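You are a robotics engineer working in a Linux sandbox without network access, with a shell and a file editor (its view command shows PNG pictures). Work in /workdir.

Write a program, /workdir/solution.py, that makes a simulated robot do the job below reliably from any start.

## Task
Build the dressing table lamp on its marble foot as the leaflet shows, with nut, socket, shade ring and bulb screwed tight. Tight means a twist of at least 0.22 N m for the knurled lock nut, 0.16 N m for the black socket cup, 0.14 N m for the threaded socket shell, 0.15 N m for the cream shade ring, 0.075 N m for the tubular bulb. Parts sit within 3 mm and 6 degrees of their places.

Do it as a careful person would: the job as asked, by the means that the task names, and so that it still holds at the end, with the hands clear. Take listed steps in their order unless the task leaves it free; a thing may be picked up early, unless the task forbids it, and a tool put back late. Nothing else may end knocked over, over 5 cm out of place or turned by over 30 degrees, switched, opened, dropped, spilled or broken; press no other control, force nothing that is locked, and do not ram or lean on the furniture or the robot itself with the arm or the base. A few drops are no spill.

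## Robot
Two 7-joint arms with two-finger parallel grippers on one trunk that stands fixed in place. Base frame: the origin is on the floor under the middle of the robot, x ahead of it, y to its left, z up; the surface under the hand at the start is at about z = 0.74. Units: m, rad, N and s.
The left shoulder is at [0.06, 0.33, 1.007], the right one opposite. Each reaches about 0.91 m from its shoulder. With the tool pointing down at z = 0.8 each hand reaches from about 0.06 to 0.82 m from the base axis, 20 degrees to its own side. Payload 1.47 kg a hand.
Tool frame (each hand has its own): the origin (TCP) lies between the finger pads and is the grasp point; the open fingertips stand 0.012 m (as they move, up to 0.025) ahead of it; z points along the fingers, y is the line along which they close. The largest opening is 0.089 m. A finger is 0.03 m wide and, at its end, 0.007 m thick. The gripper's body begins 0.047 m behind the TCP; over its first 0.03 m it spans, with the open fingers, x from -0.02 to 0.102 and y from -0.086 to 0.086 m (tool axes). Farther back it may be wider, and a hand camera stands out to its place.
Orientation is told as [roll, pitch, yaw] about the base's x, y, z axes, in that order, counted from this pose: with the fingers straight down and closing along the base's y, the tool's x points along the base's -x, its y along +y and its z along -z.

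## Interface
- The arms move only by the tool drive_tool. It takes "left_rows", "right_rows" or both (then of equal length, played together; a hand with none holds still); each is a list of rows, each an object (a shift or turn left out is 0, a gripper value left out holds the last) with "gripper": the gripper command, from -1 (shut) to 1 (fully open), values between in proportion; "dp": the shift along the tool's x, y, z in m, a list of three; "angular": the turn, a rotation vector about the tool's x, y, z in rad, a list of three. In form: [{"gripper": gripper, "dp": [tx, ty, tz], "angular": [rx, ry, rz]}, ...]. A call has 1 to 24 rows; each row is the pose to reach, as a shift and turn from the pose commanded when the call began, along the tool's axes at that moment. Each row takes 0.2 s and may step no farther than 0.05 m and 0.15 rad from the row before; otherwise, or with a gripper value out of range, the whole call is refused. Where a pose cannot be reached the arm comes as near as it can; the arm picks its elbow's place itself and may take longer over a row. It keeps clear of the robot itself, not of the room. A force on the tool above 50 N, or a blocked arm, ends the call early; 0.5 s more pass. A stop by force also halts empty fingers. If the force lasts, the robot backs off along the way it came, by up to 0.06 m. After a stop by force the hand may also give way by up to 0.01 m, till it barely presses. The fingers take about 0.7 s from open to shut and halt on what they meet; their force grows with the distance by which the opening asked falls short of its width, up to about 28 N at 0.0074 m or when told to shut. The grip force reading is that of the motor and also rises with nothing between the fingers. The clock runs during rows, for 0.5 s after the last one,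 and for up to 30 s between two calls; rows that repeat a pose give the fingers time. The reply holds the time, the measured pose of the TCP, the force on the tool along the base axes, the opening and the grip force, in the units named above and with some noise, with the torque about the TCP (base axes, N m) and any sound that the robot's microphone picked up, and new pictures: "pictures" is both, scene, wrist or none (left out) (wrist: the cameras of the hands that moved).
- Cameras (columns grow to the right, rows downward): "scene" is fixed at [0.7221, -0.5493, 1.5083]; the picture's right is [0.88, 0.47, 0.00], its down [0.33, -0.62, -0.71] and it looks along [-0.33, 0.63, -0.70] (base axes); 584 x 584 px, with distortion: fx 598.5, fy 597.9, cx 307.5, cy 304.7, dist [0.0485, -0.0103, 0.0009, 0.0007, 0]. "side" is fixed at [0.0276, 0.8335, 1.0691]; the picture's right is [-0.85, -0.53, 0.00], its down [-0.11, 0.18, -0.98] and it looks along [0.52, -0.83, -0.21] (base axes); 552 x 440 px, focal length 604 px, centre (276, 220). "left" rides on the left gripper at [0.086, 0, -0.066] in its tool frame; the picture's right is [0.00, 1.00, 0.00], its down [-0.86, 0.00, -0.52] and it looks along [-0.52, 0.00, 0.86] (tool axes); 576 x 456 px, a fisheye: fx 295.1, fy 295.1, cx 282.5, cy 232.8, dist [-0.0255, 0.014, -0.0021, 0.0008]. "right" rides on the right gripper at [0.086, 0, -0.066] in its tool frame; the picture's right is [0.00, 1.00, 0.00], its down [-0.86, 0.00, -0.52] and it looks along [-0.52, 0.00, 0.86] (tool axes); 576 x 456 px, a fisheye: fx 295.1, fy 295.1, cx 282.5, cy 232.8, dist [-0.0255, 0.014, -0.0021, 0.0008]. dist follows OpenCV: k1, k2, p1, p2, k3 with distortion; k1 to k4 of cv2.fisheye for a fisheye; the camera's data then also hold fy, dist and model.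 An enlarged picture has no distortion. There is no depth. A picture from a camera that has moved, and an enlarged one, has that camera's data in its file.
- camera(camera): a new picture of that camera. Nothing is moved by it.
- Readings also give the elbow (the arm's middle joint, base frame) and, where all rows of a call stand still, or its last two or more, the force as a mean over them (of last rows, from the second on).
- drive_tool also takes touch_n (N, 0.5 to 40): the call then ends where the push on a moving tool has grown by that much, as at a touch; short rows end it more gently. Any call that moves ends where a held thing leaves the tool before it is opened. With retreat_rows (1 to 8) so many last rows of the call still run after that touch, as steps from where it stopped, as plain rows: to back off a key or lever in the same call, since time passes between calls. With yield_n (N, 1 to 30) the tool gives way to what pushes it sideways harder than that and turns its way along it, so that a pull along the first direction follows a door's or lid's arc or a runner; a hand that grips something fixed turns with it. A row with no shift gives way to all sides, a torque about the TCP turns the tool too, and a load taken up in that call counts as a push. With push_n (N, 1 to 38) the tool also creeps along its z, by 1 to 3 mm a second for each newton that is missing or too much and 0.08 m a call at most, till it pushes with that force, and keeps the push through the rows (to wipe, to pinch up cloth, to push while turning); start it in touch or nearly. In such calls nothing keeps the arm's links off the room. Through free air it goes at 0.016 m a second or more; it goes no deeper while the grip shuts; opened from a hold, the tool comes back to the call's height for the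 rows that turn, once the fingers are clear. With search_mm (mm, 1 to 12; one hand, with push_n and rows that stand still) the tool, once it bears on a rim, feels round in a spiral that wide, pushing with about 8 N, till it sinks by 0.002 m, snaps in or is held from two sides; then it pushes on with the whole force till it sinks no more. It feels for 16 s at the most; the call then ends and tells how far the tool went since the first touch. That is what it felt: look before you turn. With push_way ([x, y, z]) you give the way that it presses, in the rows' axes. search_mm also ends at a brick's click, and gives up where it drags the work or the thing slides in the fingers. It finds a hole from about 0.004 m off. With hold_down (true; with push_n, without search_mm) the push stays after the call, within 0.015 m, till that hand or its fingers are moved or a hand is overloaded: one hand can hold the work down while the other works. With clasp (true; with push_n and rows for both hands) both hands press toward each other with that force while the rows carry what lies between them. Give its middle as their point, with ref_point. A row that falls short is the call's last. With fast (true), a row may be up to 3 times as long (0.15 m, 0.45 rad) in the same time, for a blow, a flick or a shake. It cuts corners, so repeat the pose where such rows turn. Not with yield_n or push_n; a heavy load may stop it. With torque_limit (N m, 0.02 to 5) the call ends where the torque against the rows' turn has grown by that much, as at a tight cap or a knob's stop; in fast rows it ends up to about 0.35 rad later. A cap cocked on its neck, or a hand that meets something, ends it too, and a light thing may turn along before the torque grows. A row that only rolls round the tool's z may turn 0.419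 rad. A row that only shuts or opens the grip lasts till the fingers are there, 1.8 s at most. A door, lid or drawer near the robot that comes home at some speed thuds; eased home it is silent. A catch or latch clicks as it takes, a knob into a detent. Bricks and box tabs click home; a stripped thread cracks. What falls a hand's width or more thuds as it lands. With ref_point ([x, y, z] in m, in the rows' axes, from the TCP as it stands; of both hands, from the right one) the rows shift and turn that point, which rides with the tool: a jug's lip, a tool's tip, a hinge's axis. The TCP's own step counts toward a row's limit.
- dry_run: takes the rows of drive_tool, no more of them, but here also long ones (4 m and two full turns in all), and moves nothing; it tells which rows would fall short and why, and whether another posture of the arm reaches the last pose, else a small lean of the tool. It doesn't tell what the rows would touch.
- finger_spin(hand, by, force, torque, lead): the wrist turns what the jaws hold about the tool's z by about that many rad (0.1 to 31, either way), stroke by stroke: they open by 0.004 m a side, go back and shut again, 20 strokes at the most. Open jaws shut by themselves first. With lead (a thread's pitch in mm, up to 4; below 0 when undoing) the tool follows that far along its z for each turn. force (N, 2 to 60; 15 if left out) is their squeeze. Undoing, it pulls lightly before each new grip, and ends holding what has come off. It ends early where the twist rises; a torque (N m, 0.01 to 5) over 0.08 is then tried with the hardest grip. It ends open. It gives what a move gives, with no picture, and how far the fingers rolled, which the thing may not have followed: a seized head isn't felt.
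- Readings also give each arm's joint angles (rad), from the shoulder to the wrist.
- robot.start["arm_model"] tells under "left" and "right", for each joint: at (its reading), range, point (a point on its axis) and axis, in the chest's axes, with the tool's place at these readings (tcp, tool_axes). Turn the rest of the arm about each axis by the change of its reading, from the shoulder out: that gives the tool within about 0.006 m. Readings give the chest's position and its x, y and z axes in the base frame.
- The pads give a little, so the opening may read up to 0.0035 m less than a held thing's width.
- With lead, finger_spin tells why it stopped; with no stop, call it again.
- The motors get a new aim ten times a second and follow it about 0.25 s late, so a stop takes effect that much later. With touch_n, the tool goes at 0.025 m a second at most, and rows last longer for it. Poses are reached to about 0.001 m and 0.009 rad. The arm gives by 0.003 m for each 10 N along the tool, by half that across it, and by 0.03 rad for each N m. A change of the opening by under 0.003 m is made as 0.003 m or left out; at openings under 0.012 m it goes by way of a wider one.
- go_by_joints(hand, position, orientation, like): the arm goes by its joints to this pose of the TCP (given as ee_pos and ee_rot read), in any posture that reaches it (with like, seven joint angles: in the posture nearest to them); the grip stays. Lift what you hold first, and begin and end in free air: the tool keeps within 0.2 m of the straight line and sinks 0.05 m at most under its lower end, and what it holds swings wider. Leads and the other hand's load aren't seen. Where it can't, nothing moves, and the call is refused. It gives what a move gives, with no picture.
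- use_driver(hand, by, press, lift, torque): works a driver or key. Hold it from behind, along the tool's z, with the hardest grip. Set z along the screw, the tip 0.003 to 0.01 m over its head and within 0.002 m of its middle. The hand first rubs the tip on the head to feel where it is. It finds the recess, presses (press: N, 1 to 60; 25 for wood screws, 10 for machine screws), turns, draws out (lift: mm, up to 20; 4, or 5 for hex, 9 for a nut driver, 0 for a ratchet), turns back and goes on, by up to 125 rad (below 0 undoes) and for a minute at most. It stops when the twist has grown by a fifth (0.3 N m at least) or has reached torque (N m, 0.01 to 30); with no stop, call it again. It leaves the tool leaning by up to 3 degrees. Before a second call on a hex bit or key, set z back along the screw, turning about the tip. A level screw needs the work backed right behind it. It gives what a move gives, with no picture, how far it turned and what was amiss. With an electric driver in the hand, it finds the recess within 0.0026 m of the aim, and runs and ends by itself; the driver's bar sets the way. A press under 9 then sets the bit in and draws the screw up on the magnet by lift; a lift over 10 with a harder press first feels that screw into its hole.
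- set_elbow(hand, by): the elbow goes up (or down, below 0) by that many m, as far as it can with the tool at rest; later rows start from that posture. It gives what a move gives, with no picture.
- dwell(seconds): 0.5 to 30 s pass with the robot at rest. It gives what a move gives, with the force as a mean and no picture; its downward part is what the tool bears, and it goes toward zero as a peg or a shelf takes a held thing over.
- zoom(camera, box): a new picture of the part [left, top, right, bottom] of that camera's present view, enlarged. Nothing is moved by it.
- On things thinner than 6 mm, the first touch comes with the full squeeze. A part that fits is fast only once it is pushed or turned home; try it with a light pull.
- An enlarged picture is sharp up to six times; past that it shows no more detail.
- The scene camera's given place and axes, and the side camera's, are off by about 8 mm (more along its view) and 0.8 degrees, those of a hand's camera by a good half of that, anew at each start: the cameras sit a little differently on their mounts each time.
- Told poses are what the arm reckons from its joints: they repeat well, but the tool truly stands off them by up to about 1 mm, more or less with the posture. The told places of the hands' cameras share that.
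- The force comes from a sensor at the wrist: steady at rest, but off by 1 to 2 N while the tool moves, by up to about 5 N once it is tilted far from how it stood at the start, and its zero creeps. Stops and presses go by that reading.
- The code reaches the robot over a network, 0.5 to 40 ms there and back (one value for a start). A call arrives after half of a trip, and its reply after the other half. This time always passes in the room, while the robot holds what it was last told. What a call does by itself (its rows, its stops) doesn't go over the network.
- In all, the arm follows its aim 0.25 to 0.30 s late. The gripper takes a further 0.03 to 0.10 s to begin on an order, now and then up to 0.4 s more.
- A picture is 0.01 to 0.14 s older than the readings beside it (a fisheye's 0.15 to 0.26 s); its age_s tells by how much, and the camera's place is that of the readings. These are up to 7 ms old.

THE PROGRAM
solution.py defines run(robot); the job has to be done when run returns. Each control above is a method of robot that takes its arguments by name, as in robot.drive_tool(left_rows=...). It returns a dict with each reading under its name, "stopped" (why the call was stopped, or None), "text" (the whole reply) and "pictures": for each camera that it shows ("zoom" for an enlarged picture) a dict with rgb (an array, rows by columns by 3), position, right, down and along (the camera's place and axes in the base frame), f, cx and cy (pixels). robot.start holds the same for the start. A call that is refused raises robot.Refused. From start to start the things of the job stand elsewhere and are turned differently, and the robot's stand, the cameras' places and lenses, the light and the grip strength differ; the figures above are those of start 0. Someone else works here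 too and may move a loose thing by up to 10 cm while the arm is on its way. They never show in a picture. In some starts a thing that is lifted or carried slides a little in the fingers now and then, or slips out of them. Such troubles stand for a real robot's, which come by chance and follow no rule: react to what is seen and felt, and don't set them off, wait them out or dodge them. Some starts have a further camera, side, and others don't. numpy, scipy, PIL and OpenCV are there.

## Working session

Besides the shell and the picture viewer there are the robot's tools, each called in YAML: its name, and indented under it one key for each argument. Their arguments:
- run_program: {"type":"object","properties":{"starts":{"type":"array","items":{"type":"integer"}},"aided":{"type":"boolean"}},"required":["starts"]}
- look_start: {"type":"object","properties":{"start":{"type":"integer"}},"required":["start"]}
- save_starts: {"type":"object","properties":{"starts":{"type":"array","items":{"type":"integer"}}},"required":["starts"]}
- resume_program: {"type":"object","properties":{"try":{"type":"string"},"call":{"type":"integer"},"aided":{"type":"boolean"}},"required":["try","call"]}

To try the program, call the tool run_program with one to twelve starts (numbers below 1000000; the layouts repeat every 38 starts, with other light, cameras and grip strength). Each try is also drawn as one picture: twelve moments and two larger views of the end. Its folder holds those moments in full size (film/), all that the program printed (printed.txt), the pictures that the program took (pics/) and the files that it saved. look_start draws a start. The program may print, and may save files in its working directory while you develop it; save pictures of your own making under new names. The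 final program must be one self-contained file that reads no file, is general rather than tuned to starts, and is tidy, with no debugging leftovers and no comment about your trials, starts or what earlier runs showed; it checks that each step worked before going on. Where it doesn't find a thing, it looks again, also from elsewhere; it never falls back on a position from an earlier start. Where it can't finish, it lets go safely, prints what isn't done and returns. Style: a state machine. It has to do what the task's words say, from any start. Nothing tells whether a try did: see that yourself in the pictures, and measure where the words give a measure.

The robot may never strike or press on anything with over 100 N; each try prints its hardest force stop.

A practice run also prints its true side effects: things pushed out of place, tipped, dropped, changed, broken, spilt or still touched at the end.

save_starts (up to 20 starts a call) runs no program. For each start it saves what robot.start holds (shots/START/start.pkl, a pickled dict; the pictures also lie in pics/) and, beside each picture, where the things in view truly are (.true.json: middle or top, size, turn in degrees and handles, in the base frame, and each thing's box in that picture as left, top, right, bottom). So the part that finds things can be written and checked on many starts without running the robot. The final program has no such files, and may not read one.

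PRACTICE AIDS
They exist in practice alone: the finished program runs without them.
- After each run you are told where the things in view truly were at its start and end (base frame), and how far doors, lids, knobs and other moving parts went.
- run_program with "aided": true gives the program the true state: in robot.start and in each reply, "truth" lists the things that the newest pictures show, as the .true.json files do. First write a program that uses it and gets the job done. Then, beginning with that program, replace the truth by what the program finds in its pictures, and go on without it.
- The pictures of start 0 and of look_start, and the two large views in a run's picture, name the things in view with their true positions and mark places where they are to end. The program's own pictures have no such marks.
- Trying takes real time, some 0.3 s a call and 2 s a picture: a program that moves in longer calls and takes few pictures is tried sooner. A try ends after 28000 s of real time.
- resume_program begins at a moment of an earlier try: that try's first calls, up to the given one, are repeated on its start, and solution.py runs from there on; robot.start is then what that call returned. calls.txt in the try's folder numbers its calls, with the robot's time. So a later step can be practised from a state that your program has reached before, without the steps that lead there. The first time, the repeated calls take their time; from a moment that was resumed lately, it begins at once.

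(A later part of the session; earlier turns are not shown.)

```bash
cd /workdir && cat src/c_sight.py src/c_tell.py src/d_arm.py
```

```text
# ---------------------------------------------------------------- the table seen from above

WOOD_HUE, MAT_HUE = np.array([0.11, -0.22]), np.array([-0.135, 0.06])
CELL = 0.002
CORNER = np.array([0.06, -0.72])
CELLS = CORNER + CELL * np.moveaxis(np.indices((470, 720)), 0, -1)


def cell_of(points):
    cells = np.round((points[..., :2] - CORNER) / CELL).astype(int)
    return (np.clip(cells[..., 0], 0, CELLS.shape[0] - 1),
            np.clip(cells[..., 1], 0, CELLS.shape[1] - 1))


def disc(radius):
    width = 2 * round(radius / CELL) + 1
    return cv2.getStructuringElement(cv2.MORPH_ELLIPSE, (width, width))


def grown(mask, by):
    """The mask widened by that much, or narrowed if it is below zero."""
    if by < 0:
        return ~grown(~mask, -by)
    return cv2.distanceTransform((~mask).astype(np.uint8), cv2.DIST_L2, 5) * CELL <= by


def patches(mask):
    """The connected patches of a mask, the largest first."""
    labels, n = ndimage.label(mask)
    sizes = np.bincount(labels.ravel())[1:]
    return [labels == i + 1 for i in np.argsort(-sizes)[:40]]


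def filled(mask, outline=cv2.convexHull):
    """The area inside an outline drawn round the mask."""
    area = np.zeros(mask.shape, np.uint8)
    if mask.any():
        corners = outline(cv2.findNonZero(mask.astype(np.uint8)))
        cv2.fillConvexPoly(area, np.round(corners * 8.0).astype(np.int32), 1, shift=3)
    return area > 0


def hue_of(tones):
    """How much redder and how much bluer than green: shade leaves that as it is."""
    return tones[..., [0, 2]] - tones[..., [1]]


def unlike(tones, ground):
    """Where the hue differs from that of the ground round about, or the brightness sharply."""
    looks = np.dstack([hue_of(tones), tones[..., 1]])
    weight = cv2.blur(ground.astype(np.float32), (41, 41))[..., None]
    usual = cv2.blur(looks * ground[..., None], (41, 41)) + 0.02 * np.median(looks[ground], axis=0)
    off = looks - usual / (weight + 0.02)
    sharp = cv2.morphologyEx(tones[..., 1], cv2.MORPH_GRADIENT, disc(0.003)) > 0.25
    return ((np.hypot(off[..., 0], off[..., 1]) > 0.085) | (off[..., 2] > 0.4)
            | (sharp & (off[..., 2] < -0.3)))


class PlanView:
    """A wide picture laid on the table: where it shows mat, bare ground and other things."""

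    def __init__(self, view):
        places = np.dstack([CELLS, np.full(CELLS.shape[:2], MAT_Z)])
        self.view, self.pixels = view, view.project(places).astype(np.float32)
        self.seen = view.shows(places)
        tones = cv2.remap(view.tones, self.pixels, None, cv2.INTER_LINEAR)
        hue, light = hue_of(tones), tones[..., 1]
        warmth = hue[..., 0] - hue[..., 1]
        wood = self._like(hue, light, self.seen & (warmth > np.percentile(warmth[self.seen], 85) - 0.12))
        self.cast = np.median(hue[wood], axis=0) - WOOD_HUE
        mat = self._like(hue, light, np.linalg.norm(hue - self.cast - MAT_HUE, axis=2) < 0.06)
        self.mat = filled(patches(grown(grown(mat, -0.002), 0.002))[0])
        broad = [p for p in patches(grown(wood, -0.004)) if p.sum() * CELL ** 2 > 0.003]
        self.table = filled(self.mat | grown(np.any(broad, axis=0), 0.004))
        odd = np.where(self.mat, unlike(tones, mat & self.mat), unlike(tones, wood & ~self.mat))
        border = grown(self.mat, 0.007) & ~grown(self.mat, -0.003)
        odd &= self.seen & grown(self.table, -0.004) & ~border
        odd = ndimage.binary_fill_holes(grown(grown(odd, 0.006), -0.006))
        self.odd = grown(grown(odd, -0.004), 0.004)
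        self.bare = self.seen & self.table & ~self.odd

    def _like(self, hue, light, sample):
        """The cells that look like most of the sample, in light or half shade."""
        sample = sample & self.seen & (light > np.log(90))
        if sample.sum() * CELL ** 2 < 0.01:
            raise Trouble("the mat and the table are not in view")
        return (self.seen & (np.linalg.norm(hue - np.median(hue[sample], axis=0), axis=2) < 0.11)
                & (np.abs(light - np.median(light[sample]) + 0.1) < 0.45))

    def covered(self, thing):
        """The cells that the thing hides in this picture."""
        mask = thing.cover(self.view).astype(np.uint8)
        return cv2.remap(mask, self.pixels, None, cv2.INTER_NEAREST) > 0


# ---------------------------------------------------------------- telling things apart

def axes_at(*tilts):
    """Directions about 15 degrees apart at these tilts (degrees)."""
    return [np.sin(tilt) * heading(yaw) + np.cos(tilt) * UP for tilt in np.radians(tilts)
            for yaw in np.linspace(0, 2 * np.pi, 1 + int(24 * np.sin(tilt)), endpoint=False)]


STANDING, ANY_WAY = [UP, -UP], axes_at(*range(0, 181, 15))
COLOURS = {"brass": ((0.1, -0.42, 0.0), (0.17, 0.28, 2.0)),
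           "teal": ((-0.6, 0.02, 0.0), (0.35, 0.15, 2.0)),
           "walnut": ((0.15, -0.08, -0.4), (0.15, 0.12, 1.0)),
           "pink": ((0.2, 0.06, 0.2), (0.17, 0.09, 1.0)),
           "steel": ((-0.05, 0.02, 0.0), (0.11, 0.1, 2.0)),
           "black": ((-0.04, 0.03, -0.6), (0.09, 0.09, 0.9)),
           "white": ((-0.03, -0.03, 0.35), (0.1, 0.11, 0.7)),
           "amber": ((0.24, -0.45, 0.0), (0.15, 0.25, 1.0)),
           "beech": ((0.06, -0.19, 0.3), (0.09, 0.09, 1.0))}


@lru_cache(maxsize=None)
def sketch(shape, slant, distance):
    eye = distance * np.array([np.sin(slant), 0, np.cos(slant)])
    return shape.edges(eye, max(0.002, shape.size / 12))


def resting(thing, eye, ground):
    """The thing, slid along the line of sight till it rests on the ground."""
    sight = (eye - thing.p) / (eye - thing.p)[2]
    for _ in range(2):
        points = thing.points
        thing = thing.moved(sight * np.max(ground[cell_of(points)] - points[:, 2]))
    return thing


class Search:
    """Slides sketches of shapes over a picture's edges, up to span from a point."""

    PIXEL = 0.0009
    WAYS = 8

    def __init__(self, view, point, span, size):
        self.eye, self.point = view.p, point
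        self.far = np.linalg.norm(point - view.p)
        self.axes = frame_about(unit(point - view.p))
        self.span, self.size = int(span / self.PIXEL), int(1.3 * size / self.PIXEL)
        half = self.span + self.size
        grid = (np.moveaxis(np.indices((4 * half + 1,) * 2), 0, -1) / 2 - half) * self.PIXEL
        tones = cv2.remap(view.tones, view.project(point + grid @ self.axes[:, :2].T).astype(
            np.float32), None, cv2.INTER_LINEAR, borderMode=cv2.BORDER_REPLICATE)
        du, dv = np.gradient(cv2.GaussianBlur(tones, (0, 0), 0.8), axis=(0, 1))
        maps = []
        for way in np.arange(self.WAYS) * np.pi / self.WAYS:
            across = np.sum((dv * np.cos(way) - du * np.sin(way)) ** 2, axis=2)
            along = np.sum((du * np.cos(way) + dv * np.sin(way)) ** 2, axis=2)
            strength = (across / (across + 0.04 ** 2 + 4 * along)).astype(np.float32)
            maps.append(cv2.GaussianBlur(strength, (0, 0), 1.5)[::2, ::2])
        self.windows = np.lib.stride_tricks.sliding_window_view(
            np.array(maps), (2 * self.span + 1,) * 2, axis=(1, 2))

    def place(self, shape, axis):
        """Where the shape fits best with its axis that way."""
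        back = -self.axes[:, 2]
        R = frame_about(axis, back)
        rise = MAT_Z - np.min(shape.points @ R[2]) - self.point[2]
        far = self.far - rise / back[2]
        slant = np.arccos(np.clip(axis @ back, -1, 1))
        places, directions, outer = sketch(shape, round(slant * 16) / 16,
                                           1.25 ** round(np.log(far) / np.log(1.25)))
        places, directions = (v @ R.T @ self.axes for v in (places, directions))
        at = places[:, :2] / (far + places[:, 2:]) * self.far / self.PIXEL
        u, v = np.clip(np.round(at).astype(int) + self.size, 0, 2 * self.size).T
        way = np.round(np.arctan2(directions[:, 1], directions[:, 0]) * self.WAYS / np.pi)
        weight = np.where(outer, 1, 0.5).astype(np.float32)
        scores = np.tensordot(weight / weight.sum(), self.windows[way.astype(int) % self.WAYS, u, v], 1)
        shift = (np.array(np.unravel_index(scores.argmax(), scores.shape)) - self.span) * self.PIXEL
        p = self.eye + self.axes @ np.r_[shift, self.far] * far / self.far
        return Thing(shape, p, R, float(scores.max()))


def best_spin(thing, views, others=()):
    """The thing, turned about its axis so that its square fits best."""
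    if thing.shape.square is None:
        return thing
    spins = [thing.moved(0, thing.R[:, 2] * angle) for angle in np.radians(np.arange(0, 90, 6))]
    return max(spins, key=lambda spin: sum(EdgeTrace(spin, view, 0.0015, others).match()
                                           for view in views))


def refine(thing, view, ground, others=()):
    """Fits a thing to one picture, on the footing that it rests on the ground."""
    level = abs(thing.R[2, 2]) > 0.999
    sight = frame_about(unit(view.p - thing.p))
    for reach in (0.004, 0.002):
        thing = resting(thing, view.p, ground)
        if reach < 0.004:
            thing = best_spin(thing, [view], others)
        slack = (0.02, 0.02, 0.0002) + ((1e-5,) * 3 if level else (0.3,) * 3)
        thing = fit(thing, [view], reach, slack, sight, others)
    return thing


def colour_seen(thing, view):
    """Its middling hue in the picture, and how much lighter it is than its surroundings."""
    sight = frame_about(unit(thing.p - view.p))
    across = np.linspace(-1, 1, 21) * thing.shape.size
    behind = thing.p + np.array(list(product(across, across, across[-1:]))) @ sight.T
    tones = cv2.remap(view.tones, view.project(behind)[None].astype(np.float32), None,
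                      cv2.INTER_LINEAR, borderMode=cv2.BORDER_REPLICATE)[0]
    on = thing.blocks(behind, view.p)
    return np.r_[np.median(hue_of(tones[on]), axis=0) - view.cast,
                 np.median(tones[on, 1]) - np.median(tones[~on, 1])]


def off_colour(thing, view):
    """By how many spreads its colour in the picture lies outside the range of its material."""
    middle, spread = COLOURS[thing.shape.colour]
    return max(0.0, np.linalg.norm((colour_seen(thing, view) - middle) / spread) - 1)


def recognise(view, point, shapes, axes, ground, others=(), span=0.03):
    """The likeliest of these shapes near the point, each with its axis along one of the axes."""
    search = Search(view, point, span, max(shape.size for shape in shapes))
    guesses = []
    for shape in shapes:
        placed = [search.place(shape, axis) for axis in axes
                  if axis[2] > -0.01 or not shape.symmetric]
        guesses += sorted(placed, key=lambda thing: -thing.match)[:5]
    guesses.sort(key=lambda thing: 0.1 * off_colour(thing, view) - thing.match)
    found = [refine(guess, view, ground, others) for guess in guesses[:4 + len(axes) // 25]]
    for thing in found:
        thing.match -= 0.15 * off_colour(thing, view)
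    return sorted(found, key=lambda thing: -thing.match)


# ---------------------------------------------------------------- the arms

def hand_boxes(gap):
    """Corners of boxes round the gripper: first four for the fingers, last two for the camera."""
    side, tip = 500 * gap, 1000 * tip_reach(gap)
    finger = np.array([[(-15, 0, -38), (15, 7, 0)], [(-11, 0, -45), (11, 13, -10)],
                       [(-12, 0, -60), (12, 27, -36)], [(-10, 0, -90), (10, 48, -56)]])
    fingers = [(box + [0, side, tip]) * [1, sign, 1] for box in finger for sign in (1, -1)]
    body = [[(-22, -52, -80), (30, 52, -45)], [(-58, -52, -180), (38, 52, -80)],
            [(30, -8, -125), (80, 8, -92)], [(76, -14, -95), (104, 14, -65)]]
    return np.sort(np.concatenate([fingers, body]), axis=1) / 1000


@lru_cache(maxsize=None)
def hand_points(gap):
    """Points on the fingers' ends, and on the rest of the gripper, in the tool's frame."""
    def skin(boxes, spacing):
        points = []
        for low, high in boxes:
            lines = [np.linspace(a, b, int((b - a) / spacing) + 2) for a, b in zip(low, high)]
            grid = np.stack(np.meshgrid(*lines), axis=-1).reshape(-1, 3)
            points.append(grid[((grid == low) | (grid == high)).any(axis=1)])
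        return np.vstack(points)

    boxes = hand_boxes(gap)
    return skin(boxes[:4], 0.005), skin(boxes[4:], 0.015)


@dataclass
class Hand:
    """A gripper as it stood for a picture."""
    p: np.ndarray
    R: np.ndarray
    gap: float

    def blocks(self, points, eye):
        eye, way = (eye - self.p) @ self.R, (points - eye) @ self.R + 1e-9
        hidden = np.zeros(len(points), bool)
        for low, high in hand_boxes(self.gap)[:-2]:
            a, b = (low - 0.0015 - eye) / way, (high + 0.0015 - eye) / way
            enters, leaves = np.minimum(a, b).max(axis=1), np.maximum(a, b).min(axis=1)
            hidden |= (enters < leaves) & (enters > 0) & (enters < 0.9)
        return hidden


class Kinematics:
    """An arm's chain, to tell in advance what it reaches in an easy posture."""

    def __init__(self, model, chest):
        self.at = np.array(model["at"])
        self.limits = np.array(model["range"])
        self.points = np.array(model["point"]) + chest
        self.axes = unit(model["axis"])
        self.tcp = np.array(model["tcp"]) + chest
        self.tool = Rotation.from_matrix(np.array(model["tool_axes"]).T).as_matrix()
        self.shoulder = self.points[0]
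        self.sense = np.sign(self.axes[0, 2])

    def forward(self, q):
        R, t, points, axes = np.eye(3), np.zeros(3), [], []
        for point, axis, angle in zip(self.points, self.axes, q - self.at):
            points.append(R @ point + t)
            axes.append(R @ axis)
            step = turn(axis * angle)
            t, R = t + R @ (point - step @ point), R @ step
        return R @ self.tcp + t, R @ self.tool, np.array(points), np.array(axes)

    def bearing(self, p):
        return np.arctan2(p[1] - self.shoulder[1], p[0] - self.shoulder[0])

    def pose_at(self, p, yaw, lean=0.0):
        """The pose with that yaw, by whole turns, which leaves the wrist nearest to its middle."""
        middle = self.bearing(p) + np.pi
        return Pose(p, middle + wrap(yaw - middle), lean)

    def solve(self, pose, margin=0.12):
        """Joint angles for the pose with the elbow up, or None if near a limit."""
        R, bearing = pose.R, self.bearing(pose.p)
        q = np.array([self.sense * bearing, 0.3, 0, 1.8, 0, 1.0,
                      self.sense * (bearing + np.pi - pose.yaw)])
        low, high = self.limits[:, 0] + margin, self.limits[:, 1] - margin
        low[3] = 0.62
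        for i in range(30):
            q = np.clip(q, low, high)
            p_now, R_now, points, axes = self.forward(q)
            miss = np.r_[pose.p - p_now, 0.3 * cv2.Rodrigues(R @ R_now.T)[0].ravel()]
            if i > 5 and np.linalg.norm(miss) < 5e-4:
                return q
            jac = np.vstack([np.cross(axes, p_now - points).T, 0.3 * axes.T])
            inverse = jac.T @ np.linalg.inv(jac @ jac.T + 1e-4 * np.eye(6))
            step = inverse @ miss
            if i < 20:
                step -= (np.eye(7) - inverse @ jac)[:, 2] * 0.5 * q[2]
            q = q + step * min(1.0, 0.4 / (np.abs(step).max() + 1e-9))
        return None


class Arm:
    """One arm with its gripper and hand camera."""

    def __init__(self, robot, side, readings):
        self.robot, self.side, self.readings = robot, side, readings
        self.chain = Kinematics(robot.start["arm_model"][side], robot.start["chest position"])
        self.lens = {k: v for k, v in robot.start["pictures"][side].items() if k != "rgb"}
        self.mount_error = np.zeros(6)
        self.load = None
        outwards = np.sign(self.chain.shoulder[1])
        self.home = self.chain.pose_at(np.array([0.3, 0.52 * outwards, 1.1]), np.pi)
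        told = View(self.lens, self.mount_error)
        self.mount_p, self.mount_R = self.R.T @ (told.p - self.p), self.R.T @ told.R

    def call(self, control, **arguments):
        try:
            reply = getattr(self.robot, control)(**arguments)
        except self.robot.Refused as refusal:
            raise Trouble(f"{control} was refused: {refusal}") from None
        self.readings.update(reply)
        return reply

    def read(self, name):
        return np.array(self.readings[f"{self.side}_{name}"], float)

    @property
    def p(self):
        return self.read("ee_pos")

    @property
    def R(self):
        return Rotation.from_euler("xyz", self.read("ee_rot")).as_matrix() @ TOOL_DOWN

    @property
    def gap(self):
        return float(self.read("finger_gap"))

    @property
    def pose(self):
        R = self.R
        yaw = np.arctan2(-R[0, 1], R[1, 1])
        wound = (self.chain.bearing(self.p) + np.pi
                 - self.chain.sense * self.read("joint angles")[6])
        lean = np.arctan2(R[:, 2] @ heading(yaw), -R[2, 2])
        return Pose(self.p, wound + wrap(yaw - wound), lean)

    def drive(self, rows, **options):
        return self.call("drive_tool", **{f"{self.side}_rows": rows}, **options)

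    def move(self, goal, step=0.04, **options):
        """Goes straight to the goal. Returns whether a touch that was asked for stopped it."""
        start = self.pose
        angle = np.hypot(goal.yaw - start.yaw, goal.lean - start.lean)
        n = int(max(np.linalg.norm(goal.p - start.p) / step, angle / 0.125)) + 1
        path = [start.towards(goal, (i + 1) / n) for i in range(n)]
        if "touch_n" not in options:
            path += [goal] * 2
        for first in range(0, len(path), 24):
            p, R = self.p, self.R
            rows = [{"dp": (R.T @ (way.p - p)).tolist(), "angular": turn_between(R, way.R).tolist()}
                    for way in path[first:first + 24]]
            stopped = self.drive(rows, **options)["stopped"]
            if stopped and "as much as was asked" in stopped:
                return True
            if stopped:
                raise Trouble(stopped)
        if np.linalg.norm(goal.p - self.p) > 0.006:
            raise Trouble(f"the {self.side} arm fell short")
        return False

    def set_gap(self, gap):
        self.drive([{"gripper": 2 * min(gap / FULL_GAP, 1.0) - 1}])

    def swing(self, pose):
        """Goes to the pose by the joints, into the easy posture."""
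        angles = Rotation.from_matrix(pose.R @ TOOL_DOWN).as_euler("xyz")
        stopped = self.call("go_by_joints", hand=self.side, position=pose.p.tolist(),
                            orientation=angles.tolist(),
                            like=self.chain.solve(pose).tolist())["stopped"]
        if stopped:
            raise Trouble(stopped)

    def route(self, goal, relief):
        """Poses over the start, on the way and over the goal, as low as leaves room."""
        start = self.pose
        points = np.vstack([*hand_points(round(self.gap, 3)),
                            *([self.load.points] if self.load else [])])

        def is_free(a, b):
            way = np.linspace(a, b, int(np.abs(a - b).max() / 0.04) + 2)
            return all(relief.passes(self.chain, q, points) for q in way)

        def over(pose):
            for rise in np.arange(0, 0.36, 0.025):
                raised = pose.shifted(UP * rise)
                q = self.chain.solve(raised)
                if q is not None and relief.passes(self.chain, q, points):
                    yield raised, q

        first, last = list(over(start)), list(over(goal))
        drift = self.read("joint angles") - first[0][1] if first else 0
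        if np.abs(drift).max() > 0.5:
            first = [(pose, q + drift) for pose, q in first]
        pairs = sorted(product(first, last), key=lambda pair: (
            max(pair[0][0].p[2], pair[1][0].p[2]), -min(pair[0][0].p[2], pair[1][0].p[2])))
        for (a, qa), (b, qb) in pairs:
            if is_free(qa, qb):
                return [a, b]
        halfway = start.towards(goal, 0.5)
        for inwards in (0.0, 0.2, 0.4):
            via = halfway.shifted(inwards * (self.chain.shoulder - halfway.p)).at_height(1.16)
            q = self.chain.solve(via)
            ends = [next((pose for pose, at in poses if is_free(at, q)), None)
                    for poses in (first, last) if q is not None]
            if ends and all(ends):
                return [ends[0], via, ends[1]]
        raise Trouble(f"no free way for the {self.side} arm")

    def travel(self, goal, relief):
        first, *rest = self.route(goal, relief)
        if first.p[2] > self.p[2] + 0.005:
            self.move(first)
        for pose in rest:
            self.swing(pose)
        self.move(goal)

    def camera_at(self, p, R):
        """The hand camera as it stands with the tool at p, R, without a picture."""
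        axes = R @ self.mount_R
        lens = dict(self.lens, position=p + R @ self.mount_p,
                    right=axes[:, 0], down=axes[:, 1], along=axes[:, 2])
        return View(lens, self.mount_error)

    def picture(self):
        reply = self.call("camera", camera=self.side)
        return View(reply["pictures"][self.side], self.mount_error, Hand(self.p, self.R, self.gap))

    def zoom(self, centre, radius):
        """An enlarged picture of the ball of that radius about centre."""
        camera = self.camera_at(self.p, self.R)
        across = frame_about(unit(centre - camera.p))
        around = np.linspace(0, 2 * np.pi, 12, endpoint=False)
        rim = centre + radius * np.stack([np.cos(around), np.sin(around)], 1) @ across[:, :2].T
        pixels = camera.project(rim)
        size = np.array(self.robot.start["pictures"][self.side]["rgb"].shape[1::-1])
        low = np.clip(pixels.min(0), 0, size - 24).astype(int)
        high = np.clip(pixels.max(0), low + 24, size).astype(int)
        reply = self.call("zoom", camera=self.side, box=[*low.tolist(), *high.tolist()])
        return View(reply["pictures"]["zoom"], self.mount_error, Hand(self.p, self.R, self.gap))
```

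```bash
cd /workdir && cat src/e_bench.py src/f_plans.py dev/collect3.py dev/devlog.py dev/S.py dev/rec.py dev/t13.py dev/stats.py dev/build.py
```

```text
# ---------------------------------------------------------------- what stands where

class Relief:
    """The heights that a hand has to keep above; things count as wider by the margin."""

    def __init__(self, ground, heights, margin):
        self.close = np.maximum(cv2.dilate(ground, disc(0.002)), cv2.dilate(heights, disc(margin)))
        self.near = cv2.dilate(self.close, disc(0.006)) + 0.003
        self.far = cv2.dilate(self.near, np.ones((19, 19), np.uint8)) + 0.018
        self.arm_room = cv2.dilate(self.near, np.ones((45, 45), np.uint8)) + 0.05

    @staticmethod
    def above(points, heights):
        return bool(np.all(points[:, 2] > heights[cell_of(points)]))

    def clears(self, pose, gap):
        """Whether the hand fits there, and so may come straight down to there."""
        fingers, rest = hand_points(round(gap, 3))
        R = pose.R
        return (self.above(pose.p + fingers @ R.T, self.close)
                and self.above(pose.p + rest @ R.T, self.near))

    def clears_arm(self, chain, q):
        p, R, joints, _ = chain.forward(q)
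        links = np.linspace([joints[3], joints[4], joints[6]],
                            [joints[4], joints[6], p - 0.19 * R[:, 2]], 6)
        return self.above(links.reshape(-1, 3), self.arm_room)

    def passes(self, chain, q, points):
        """Whether the arm, and these points of the tool's frame, have room to swing by."""
        p, R, _, _ = chain.forward(q)
        return self.above(p + points @ R.T, self.far) and self.clears_arm(chain, q)

    def admits(self, chain, pose, gap):
        """Whether the arm reaches the pose and has room there."""
        q = chain.solve(pose) if self.clears(pose, gap) else None
        return q is not None and self.clears_arm(chain, q)


class Bench:
    """The table with its mat, the loose things, and the lamp from its foot upwards."""

    def __init__(self, shoulders):
        self.shoulders = shoulders
        self.things, self.lamp = [], []
        self.mat_seen, self.mat, self.table, self.bare, self.bulky = np.zeros(
            (5, *CELLS.shape[:2]), bool)

    def take_in(self, plan):
        self.mat_seen |= plan.mat
        self.mat = filled(self.mat_seen, lambda cells: cv2.boxPoints(cv2.minAreaRect(cells)))
        self.table |= plan.table
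        self.bare |= plan.bare
        clutter = self.table & ~self.bare & ~self.mat
        self.bulky = clutter & grown(grown(clutter, -0.035), 0.04)

    def missing(self, expected):
        """Those of the expected shapes whose place is not known."""
        left = list(expected)
        for thing in self.things:
            if thing.shape in left:
                left.remove(thing.shape)
        return left

    def forget_moved(self, plan):
        """Drops the things in whose place the picture shows bare ground."""
        def is_gone(thing):
            cells = plan.covered(thing)
            return cells.any() and plan.bare[cells].mean() > 0.5

        self.things = [thing for thing in self.things if not is_gone(thing)]

    def identify(self, plan, zoom, expected):
        """Looks closely at each patch of the plan view that no known thing accounts for."""
        def accounted_for():
            return grown(np.any([self.bulky, *map(plan.covered, self.things + self.lamp)], axis=0),
                         0.004)

        depth = cv2.distanceTransform((plan.odd & ~accounted_for() & grown(self.mat, 0.25)).astype(
            np.uint8), cv2.DIST_L2, 5) * CELL
        patches_seen = []
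        while depth.max() > 0.005 and len(patches_seen) < 30 and self.missing(expected):
            cell = np.unravel_index(depth.argmax(), depth.shape)
            depth[np.linalg.norm(CELLS - CELLS[cell], axis=2) < 0.035] = 0
            point = np.r_[CELLS[cell], MAT_Z]
            point += 0.012 * (plan.view.p - point) / (plan.view.p - point)[2]
            patches_seen.append((cell, point, zoom(point, 0.075)))
        for axes, least in ((STANDING, 0.67), (ANY_WAY, 0.5)):
            shapes, done = list(dict.fromkeys(self.missing(expected))), accounted_for()
            found = [thing for cell, point, view in patches_seen if shapes and not done[cell]
                     for thing in recognise(view, point, shapes, axes, self.ground,
                                            self.things + self.lamp)]
            for thing in sorted(found, key=lambda thing: -thing.match):
                if (thing.match > least and thing.shape in self.missing(expected)
                        and not any(thing.overlaps(other) for other in self.things)):
                    self.things.append(thing)

    @property
    def ground(self):
        return np.where(self.mat, MAT_Z, TABLE_Z).astype(np.float32)

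    @property
    def middle(self):
        return np.r_[CELLS[self.mat].mean(axis=0), MAT_Z]

    def heights(self, without=()):
        """Bulky things count as slopes that rise away from the robot, as the leaflet does."""
        slope = np.minimum(1.5 * CELL * np.cumsum(self.bulky, axis=0), 0.27)
        heights = (TABLE_Z + np.where(self.bulky, 0.008 + slope, 0)).astype(np.float32)
        pieces = [piece for thing in self.things + self.lamp if thing not in without
                  for piece in thing.pieces]
        for piece in sorted(pieces, key=lambda piece: piece[:, 2].max()):
            corners = np.round((piece[:, 1::-1] - CORNER[::-1]) / CELL * 8).astype(np.int32)
            cv2.fillConvexPoly(heights, cv2.convexHull(corners), piece[:, 2].max(), shift=3)
        for shoulder in self.shoulders:
            heights[np.linalg.norm(CELLS - shoulder[:2], axis=2) < 0.08] = shoulder[2] + 0.06
        return heights

    def relief(self, without=(), margin=0.004):
        return Relief(self.ground, self.heights(without), margin)


# ---------------------------------------------------------------- planning

def around(yaw, step=np.pi / 12):
    """Yaws all round, the nearest first."""
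    return yaw + np.array(sorted(np.arange(-np.pi, np.pi, step), key=abs))


def viewpoints(arm, target, distance, yaws, leans, relief, hidden_by=None):
    """Poses from which the hand looks at the target, the most wanted first."""
    for lean, yaw in product(leans, yaws):
        pose = arm.chain.pose_at(target, yaw, lean).backed(distance)
        sight = np.linspace(target, pose.p + pose.R @ arm.mount_p, 50)[4:]
        if hidden_by is not None and not hidden_by.above(sight, hidden_by.near):
            continue
        if relief.admits(arm.chain, pose, FULL_GAP):
            yield pose

import sys,pickle,os
sys.path.insert(0,'/workdir/dev')
from devlog import *
from stats import truth as _truth
def run(robot):
    s=int(os.getcwd().split('start')[-1]); T=_truth(s%38)
    robot=Logged(robot); rd=dict(robot.start); D={'start':s}
    arms=L,R=Arm(robot,'left',rd),Arm(robot,'right',rd)
    def cv(v): return dict(conv(v),hand=(v.blockers[0].p,v.blockers[0].R,v.blockers[0].gap))
    for A in arms:
        A.move(A.pose.at_height(1.1)); A.swing(A.home)
    R.swing(R.chain.pose_at(np.array([0.38,-0.04,1.12]),0)); R.move(R.pose)
    v=R.picture(); D['first']=cv(v); P=PlanView(v); B=Bench([A.chain.shoulder for A in arms]); B.take_in(P)
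    seed=np.r_[CELLS[patches(grown(P.odd&P.mat,-0.05))[0]].mean(0),MAT_Z]
    seed=seed+(v.p-seed)*0.026/(v.p-seed)[2]
    def find_foot(z,seed):
        best=Search(z,seed+UP*0.05,0.04,FOOT.size).place(FOOT,UP)
        best=resting(best,z.p,np.full(CELLS.shape[:2],MAT_Z)); sight=unit(z.p-best.p)
        return max((fit(best.moved(sight*d),[z],0.004,slack=(0.02,)*3+(1e-5,)*3) for d in(-0.012,0,0.012)),key=lambda t:t.match)
    z=R.zoom(seed+UP*0.05,0.14); D['first_zoom']=cv(z); F=find_foot(z,seed); log('foot',F.p,F.match); F=resting(F,z.p,B.ground); B.lamp=[F]
    B2=Bench(B.shoulders)
    for A,sg in((R,-1),(L,1)):
        rel=B.relief(); cal=[]; seen=[]
        mid=A.chain.bearing(F.p)+np.pi
        for dy,lean in((-2.3,0),(-1.2,0.45),(-0.75,0),(0.75,0),(1.2,-0.45),(2.3,0))[::-sg]:
            pose=next(viewpoints(A,F.p,0.15,around(mid+dy)[:5],(lean,lean/2,0),rel),None)
            if pose is None: log('no cal pose',dy,lean); continue
            A.travel(pose,rel); z=A.zoom(F.p,0.115); cal.append(z); seen.append(find_foot(z,F.p-UP*0.05))
        log('seen',[np.round(f.p,4).tolist()+[round(f.match,2)] for f in seen])
        rows=np.vstack([np.hstack([np.eye(3)[:,:2],-v.R]) for v in cal]); top=MAT_Z+FOOT.height/2
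        x=np.linalg.lstsq(rows,np.concatenate([f.p-UP*top for f in seen]),rcond=None)[0]
        A.mount_error[:3]=x[2:]; [v.correct(A.mount_error) for v in cal]; F=Thing(FOOT,np.r_[x[:2],top])
        for reach in(0.004,0.002): F=fit(F,cal,reach,slack=(0.02,0.02)+(1e-5,)*4,mount_error=A.mount_error)
        log('cal',x,F.p,F.match,A.mount_error); D['cal_'+A.side]=[cv(v) for v in cal]; D['err_'+A.side]=A.mount_error.copy(); D['foot_'+A.side]=F.p; B.lamp=B2.lamp=[F]
        pose=next(viewpoints(A,B.middle+[-0.06,0.14*sg,0],0.37,around(0),(0,),rel))
        A.travel(pose,rel); v=A.picture(); D['wide_'+A.side]=cv(v); P=PlanView(v); B2.take_in(P)
        D['zooms_'+A.side]=zs=[]
        left=P.odd&~grown(B2.bulky,0.006)&~grown(P.covered(F),0.006)&grown(B2.mat,0.16)
        depth=cv2.distanceTransform(left.astype(np.uint8),cv2.DIST_L2,5)*CELL
        while depth.max()>0.006:
            c=CELLS[np.unravel_index(depth.argmax(),depth.shape)]; depth[np.linalg.norm(CELLS-c,axis=2)<0.035]=0
            seed=np.r_[c,MAT_Z]
            if (c[1]-F.p[1])*sg>-0.15: zs.append((seed,cv(A.zoom(seed,0.075))))
        B.things=[Thing(SHP[t['name'].split()[-1]],np.array(t['centre'])) for t in T if 'lamp' not in t['name']]
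        D['close_'+A.side]=cs=[]
        for t,th in zip([t for t in T if 'lamp' not in t['name']],B.things):
            if (th.p[1]-F.p[1])*sg<0 or not(t['tilt'] or th.shape in(CUP,CORE,NUT,DRUM)): continue
            rel=B.relief(); hid=B.relief(without=[th]); vs=[]; yaw=A.chain.bearing(th.p)+np.pi-0.8
            for leans in((0.35,0,-0.4),(0,-0.4)):
                pose=next(viewpoints(A,th.p,0.1,around(yaw),leans,rel,hid),None)
                if pose is None: log('no look',t['name']); continue
                try: A.travel(pose,rel)
                except Trouble as e: log('TROUBLE',e); continue
                vs.append(cv(A.zoom(th.p,th.shape.size+0.015))); yaw=pose.yaw+1.57
            cs.append((t,vs))
        A.travel(A.home,B.relief())
    pickle.dump(D,open('data.pkl','wb'))
SHP={'plinth':PLINTH,'ball':BALL,'spacer':SPACER,'drum':DRUM,'bead':BEAD,'nut':NUT,'cup':CUP,'core':CORE,'shell':SHELL,'dish':DISH,'ring':RING,'bulb':BULB,'chimney':CHIMNEY,'crown':CROWN}
"""Dev-only wrapper: logs every call to log.txt."""
import time, numpy as np
class Logged:
    def __init__(s,robot): s._r=robot; s.start=robot.start; s.Refused=robot.Refused; s.n=0; s.t=time.time(); s.truth=robot.start.get('truth')
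    def __getattr__(s,name):
        def f(**kw):
            t=time.time(); cpu=t-s.t; s.n+=1
            try: r=getattr(s._r,name)(**kw)
            except s.Refused as e:
                log(s.n,name,'REFUSED',e); s.n-=1; raise
            s.t=time.time()
            if r.get('truth'): s.truth=r['truth']
            h=kw.get('hand') or kw.get('camera') or ('left' if 'left_rows' in kw else 'right')
            ex=[l for l in r['text'].split('\n') if not l.startswith(('left_','right_','chest','time_s','stopped','stops so','left joints','right joints','taken')) and 'times; it' not in l]
            k={a:b for a,b in kw.items() if not a.endswith('rows') and a not in('hand','position','orientation','like','camera','box')}
            st=(r['stopped'] or '').replace('the force on the tool changed by as much as was asked','TOUCH').split('; the commanded')[0]
            with open('log.txt','a') as f:
                print(s.n,'t%s'%r.get('time_s',''),'%.1f+%.1f'%(cpu,s.t-t),name,h[0],k or '',*([str(r.get(h+'_'+q)).replace(' ','') for q in('ee_pos','ee_rot','contact_force','finger_gap','joint angles')] if name not in('zoom','camera') else []),st,ex or '',file=f)
            return r
        return f
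def log(*a):
    with open('log.txt','a') as f: print('#',*[np.round(x,4) if isinstance(x,(np.ndarray,float)) else x for x in a],file=f)
def conv(x):
    if hasattr(x,'told_R'): return dict(rgb=x.rgb,position=x.told_p,right=x.told_R[:,0],down=x.told_R[:,1],along=x.told_R[:,2],f=x.f[0],fy=x.f[1],cx=x.c[0],cy=x.c[1],**({'model':'fisheye','dist':x.fisheye} if x.fisheye is not None else {}))
    if isinstance(x,(list,tuple)): return [conv(y) for y in x]
    if isinstance(x,dict): return {k:conv(y) for k,y in x.items()}
    return x
"""loads src pieces into one namespace for offline tests"""
import glob,pickle,time,sys
for _f in sorted(glob.glob('/workdir/src/*.py')): exec(compile(open(_f).read(),_f,'exec'))
np.set_printoptions(precision=4,suppress=True,linewidth=160)
from cam import load
from stats import truth
SH={'plinth':PLINTH,'ball':BALL,'spacer':SPACER,'drum':DRUM,'bead':BEAD,'nut':NUT,'cup':CUP,'core':CORE,'shell':SHELL,'dish':DISH,'ring':RING,'bulb':BULB,'chimney':CHIMNEY,'crown':CROWN,'foot':FOOT}
def from_truth(t,az=0):
    R=turn(UP*np.radians(t['yaw']))
    if t['tilt']: R=turn(heading(az)*np.radians(t['tilt']))@R
    return Thing(SH[t['name'].split()[-1]],np.array(t['centre'],float),R)
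def draw(view,things,size=None,crop=None,gain=1.0,label=None):
    im=np.clip(255*(view.rgb/255.)**(1/gain),0,255).astype(np.uint8); o=np.zeros(2); k=1.0
    if crop is not None:
        c=view.project(things[0].p if not isinstance(crop,tuple) else crop[0]); r=crop if not isinstance(crop,tuple) else crop[1]
        h=r*view.f[0]/np.linalg.norm((things[0].p if not isinstance(crop,tuple) else crop[0])-view.p)*1.1; k=size/(2*h); o=c-h
        im=cv2.warpAffine(im,np.array([[k,0,-o[0]*k],[0,k,-o[1]*k]]),(size,size))
    elif size: k=size/im.shape[1]; im=cv2.resize(im,None,fx=k,fy=k,interpolation=cv2.INTER_AREA)
    for t in things:
        X,_,out=t.edges(view,0.002)
        for u,b in zip((view.project(X)-o)*k,out):
            if np.abs(u).max()<5000: cv2.circle(im,tuple(np.round(u*16).astype(int).tolist()),12,(255,0,0) if b else (0,255,0),-1,cv2.LINE_AA,4)
    if label: cv2.putText(im,label,(2,13),cv2.FONT_HERSHEY_SIMPLEX,0.45,(255,0,255),1,cv2.LINE_AA)
    return im
def tile(ims,n,out='/workdir/dev/m1.png'):
    ims=list(ims); h=max(i.shape[0] for i in ims); w=max(i.shape[1] for i in ims)
    ims=[np.pad(i,((0,h-i.shape[0]),(0,w-i.shape[1]),(0,0))) for i in ims]
    while len(ims)%n: ims.append(ims[0]*0)
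    cv2.imwrite(out,np.vstack([np.hstack(ims[i:i+n]) for i in range(0,len(ims),n)])[...,::-1])
def V(p,e=np.zeros(6)):
    if 'hand' in p: return View(p,e,Hand(*p['hand']))
    v=View(p,e); mR=np.array([[0,1,0],[-0.8545,0,-0.5195],[-0.5195,0,0.8545]]).T; R=v.told_R@mR.T
    v.blockers=[Hand(v.told_p-R@[0.086,0,-0.066],R,0.089)]; return v
def show_plan(P):
    o=cv2.remap(P.view.rgb,P.pixels,None,cv2.INTER_LINEAR); o[P.odd]=o[P.odd]//2+np.uint8((127,0,0)); o[~P.table]//=3; o[~P.seen,1]=90
    o[P.mat&~grown(P.mat,-0.002)]=(255,255,0); return o[30:420,40:680]
from S import *
def cases(runs):
    for d in runs:
        D=pickle.load(open(d+'/data.pkl','rb')); s=D['start']; B=Bench([]); Ps={}
        for side in('right','left'):
            Ps[side]=PlanView(V(D['wide_'+side],D['err_'+side])); B.take_in(Ps[side])
        B.lamp=[Thing(FOOT,D['foot_left'])]
        yield s,D,B,Ps,[t for t in truth(s%38) if 'lamp' not in t['name']]
def looks(th,v):
    m=th.cover(v); t=v.tones[m]; h=hue_of(t); return np.r_[np.median(h,0),np.median(t[:,1])]
from rec import *
EXP=list(SH.values())[:-1]+[SPACER,WIDE_STAND,SLIM_STAND]
ims=[]
for s,D,B,Ps,T in cases(sys.argv[1:] or ['/workdir/runs/014_start%d'%s for s in(1,18,24)]):
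    t0=time.time(); where={}
    for side in('right','left'):
        vs=[(seed,V(p,D['err_'+side])) for seed,p in D['zooms_'+side]]
        for _,v in vs: v.cast=Ps[side].cast
        def zoom(pt,r): return min(vs,key=lambda x:np.linalg.norm(np.cross(x[0]-x[1].p,unit(pt-x[1].p))))[1]
        n=len(B.things); B.identify(Ps[side],zoom,EXP)
        for th in B.things[n:]: where[th]=zoom(th.p,0)
    print('start',s,'missing',[m.name for m in B.missing(EXP)],round(time.time()-t0))
    for th in B.things:
        c=[t for t in T if SH[t['name'].split()[-1]] is th.shape]
        if not c: continue
        t=min(c,key=lambda t:np.linalg.norm(th.p-t['centre'])); e=1000*np.linalg.norm(th.p-t['centre'])
        if e>4 or abs(np.degrees(th.tilt)-t['tilt'])>4:
            print('  %-14s m%.2f e%.1f tilt %.0f / %d'%(th.shape.name,th.match,e,np.degrees(th.tilt),t['tilt']),th.p)
            ims.append(draw(where[th],[th],size=300,crop=0.06,label='%d %s'%(s,th.shape.name)))
if ims: tile(ims,5)
import json,glob,pickle,collections
import numpy as np
def truth(s):
    out={}
    for f in sorted(glob.glob(f'/workdir/shots/{s}/pics/*.true.json')):
        for t in json.load(open(f))['things']:
            out[(t['name'],tuple(t['centre']))]=t
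    return list(out.values())
if __name__=='__main__':
    by=collections.defaultdict(list)
    for s in range(40):
        T=truth(s)
        d=pickle.load(open(f'/workdir/shots/{s}/start.pkl','rb'))
        print(s,len(T),list(d['pictures']),d['left_ee_pos'],d['right_ee_pos'],d['chest position'], [ (t['name'].split()[-1],t['tilt']) for t in T if t['tilt']>2])
        for t in T: by[t['name']].append(t)
    for n,L in by.items():
        c=np.array([t['centre'] for t in L])
        print(n,len(L),c.min(0),c.max(0),set(tuple(t['size']) for t in L))
import sys,glob
fs=sorted(glob.glob('/workdir/src/*.py'))
extra=sys.argv[1:]
open('/workdir/solution.py','w').write(''.join(open(f).read() for f in fs+extra))
```

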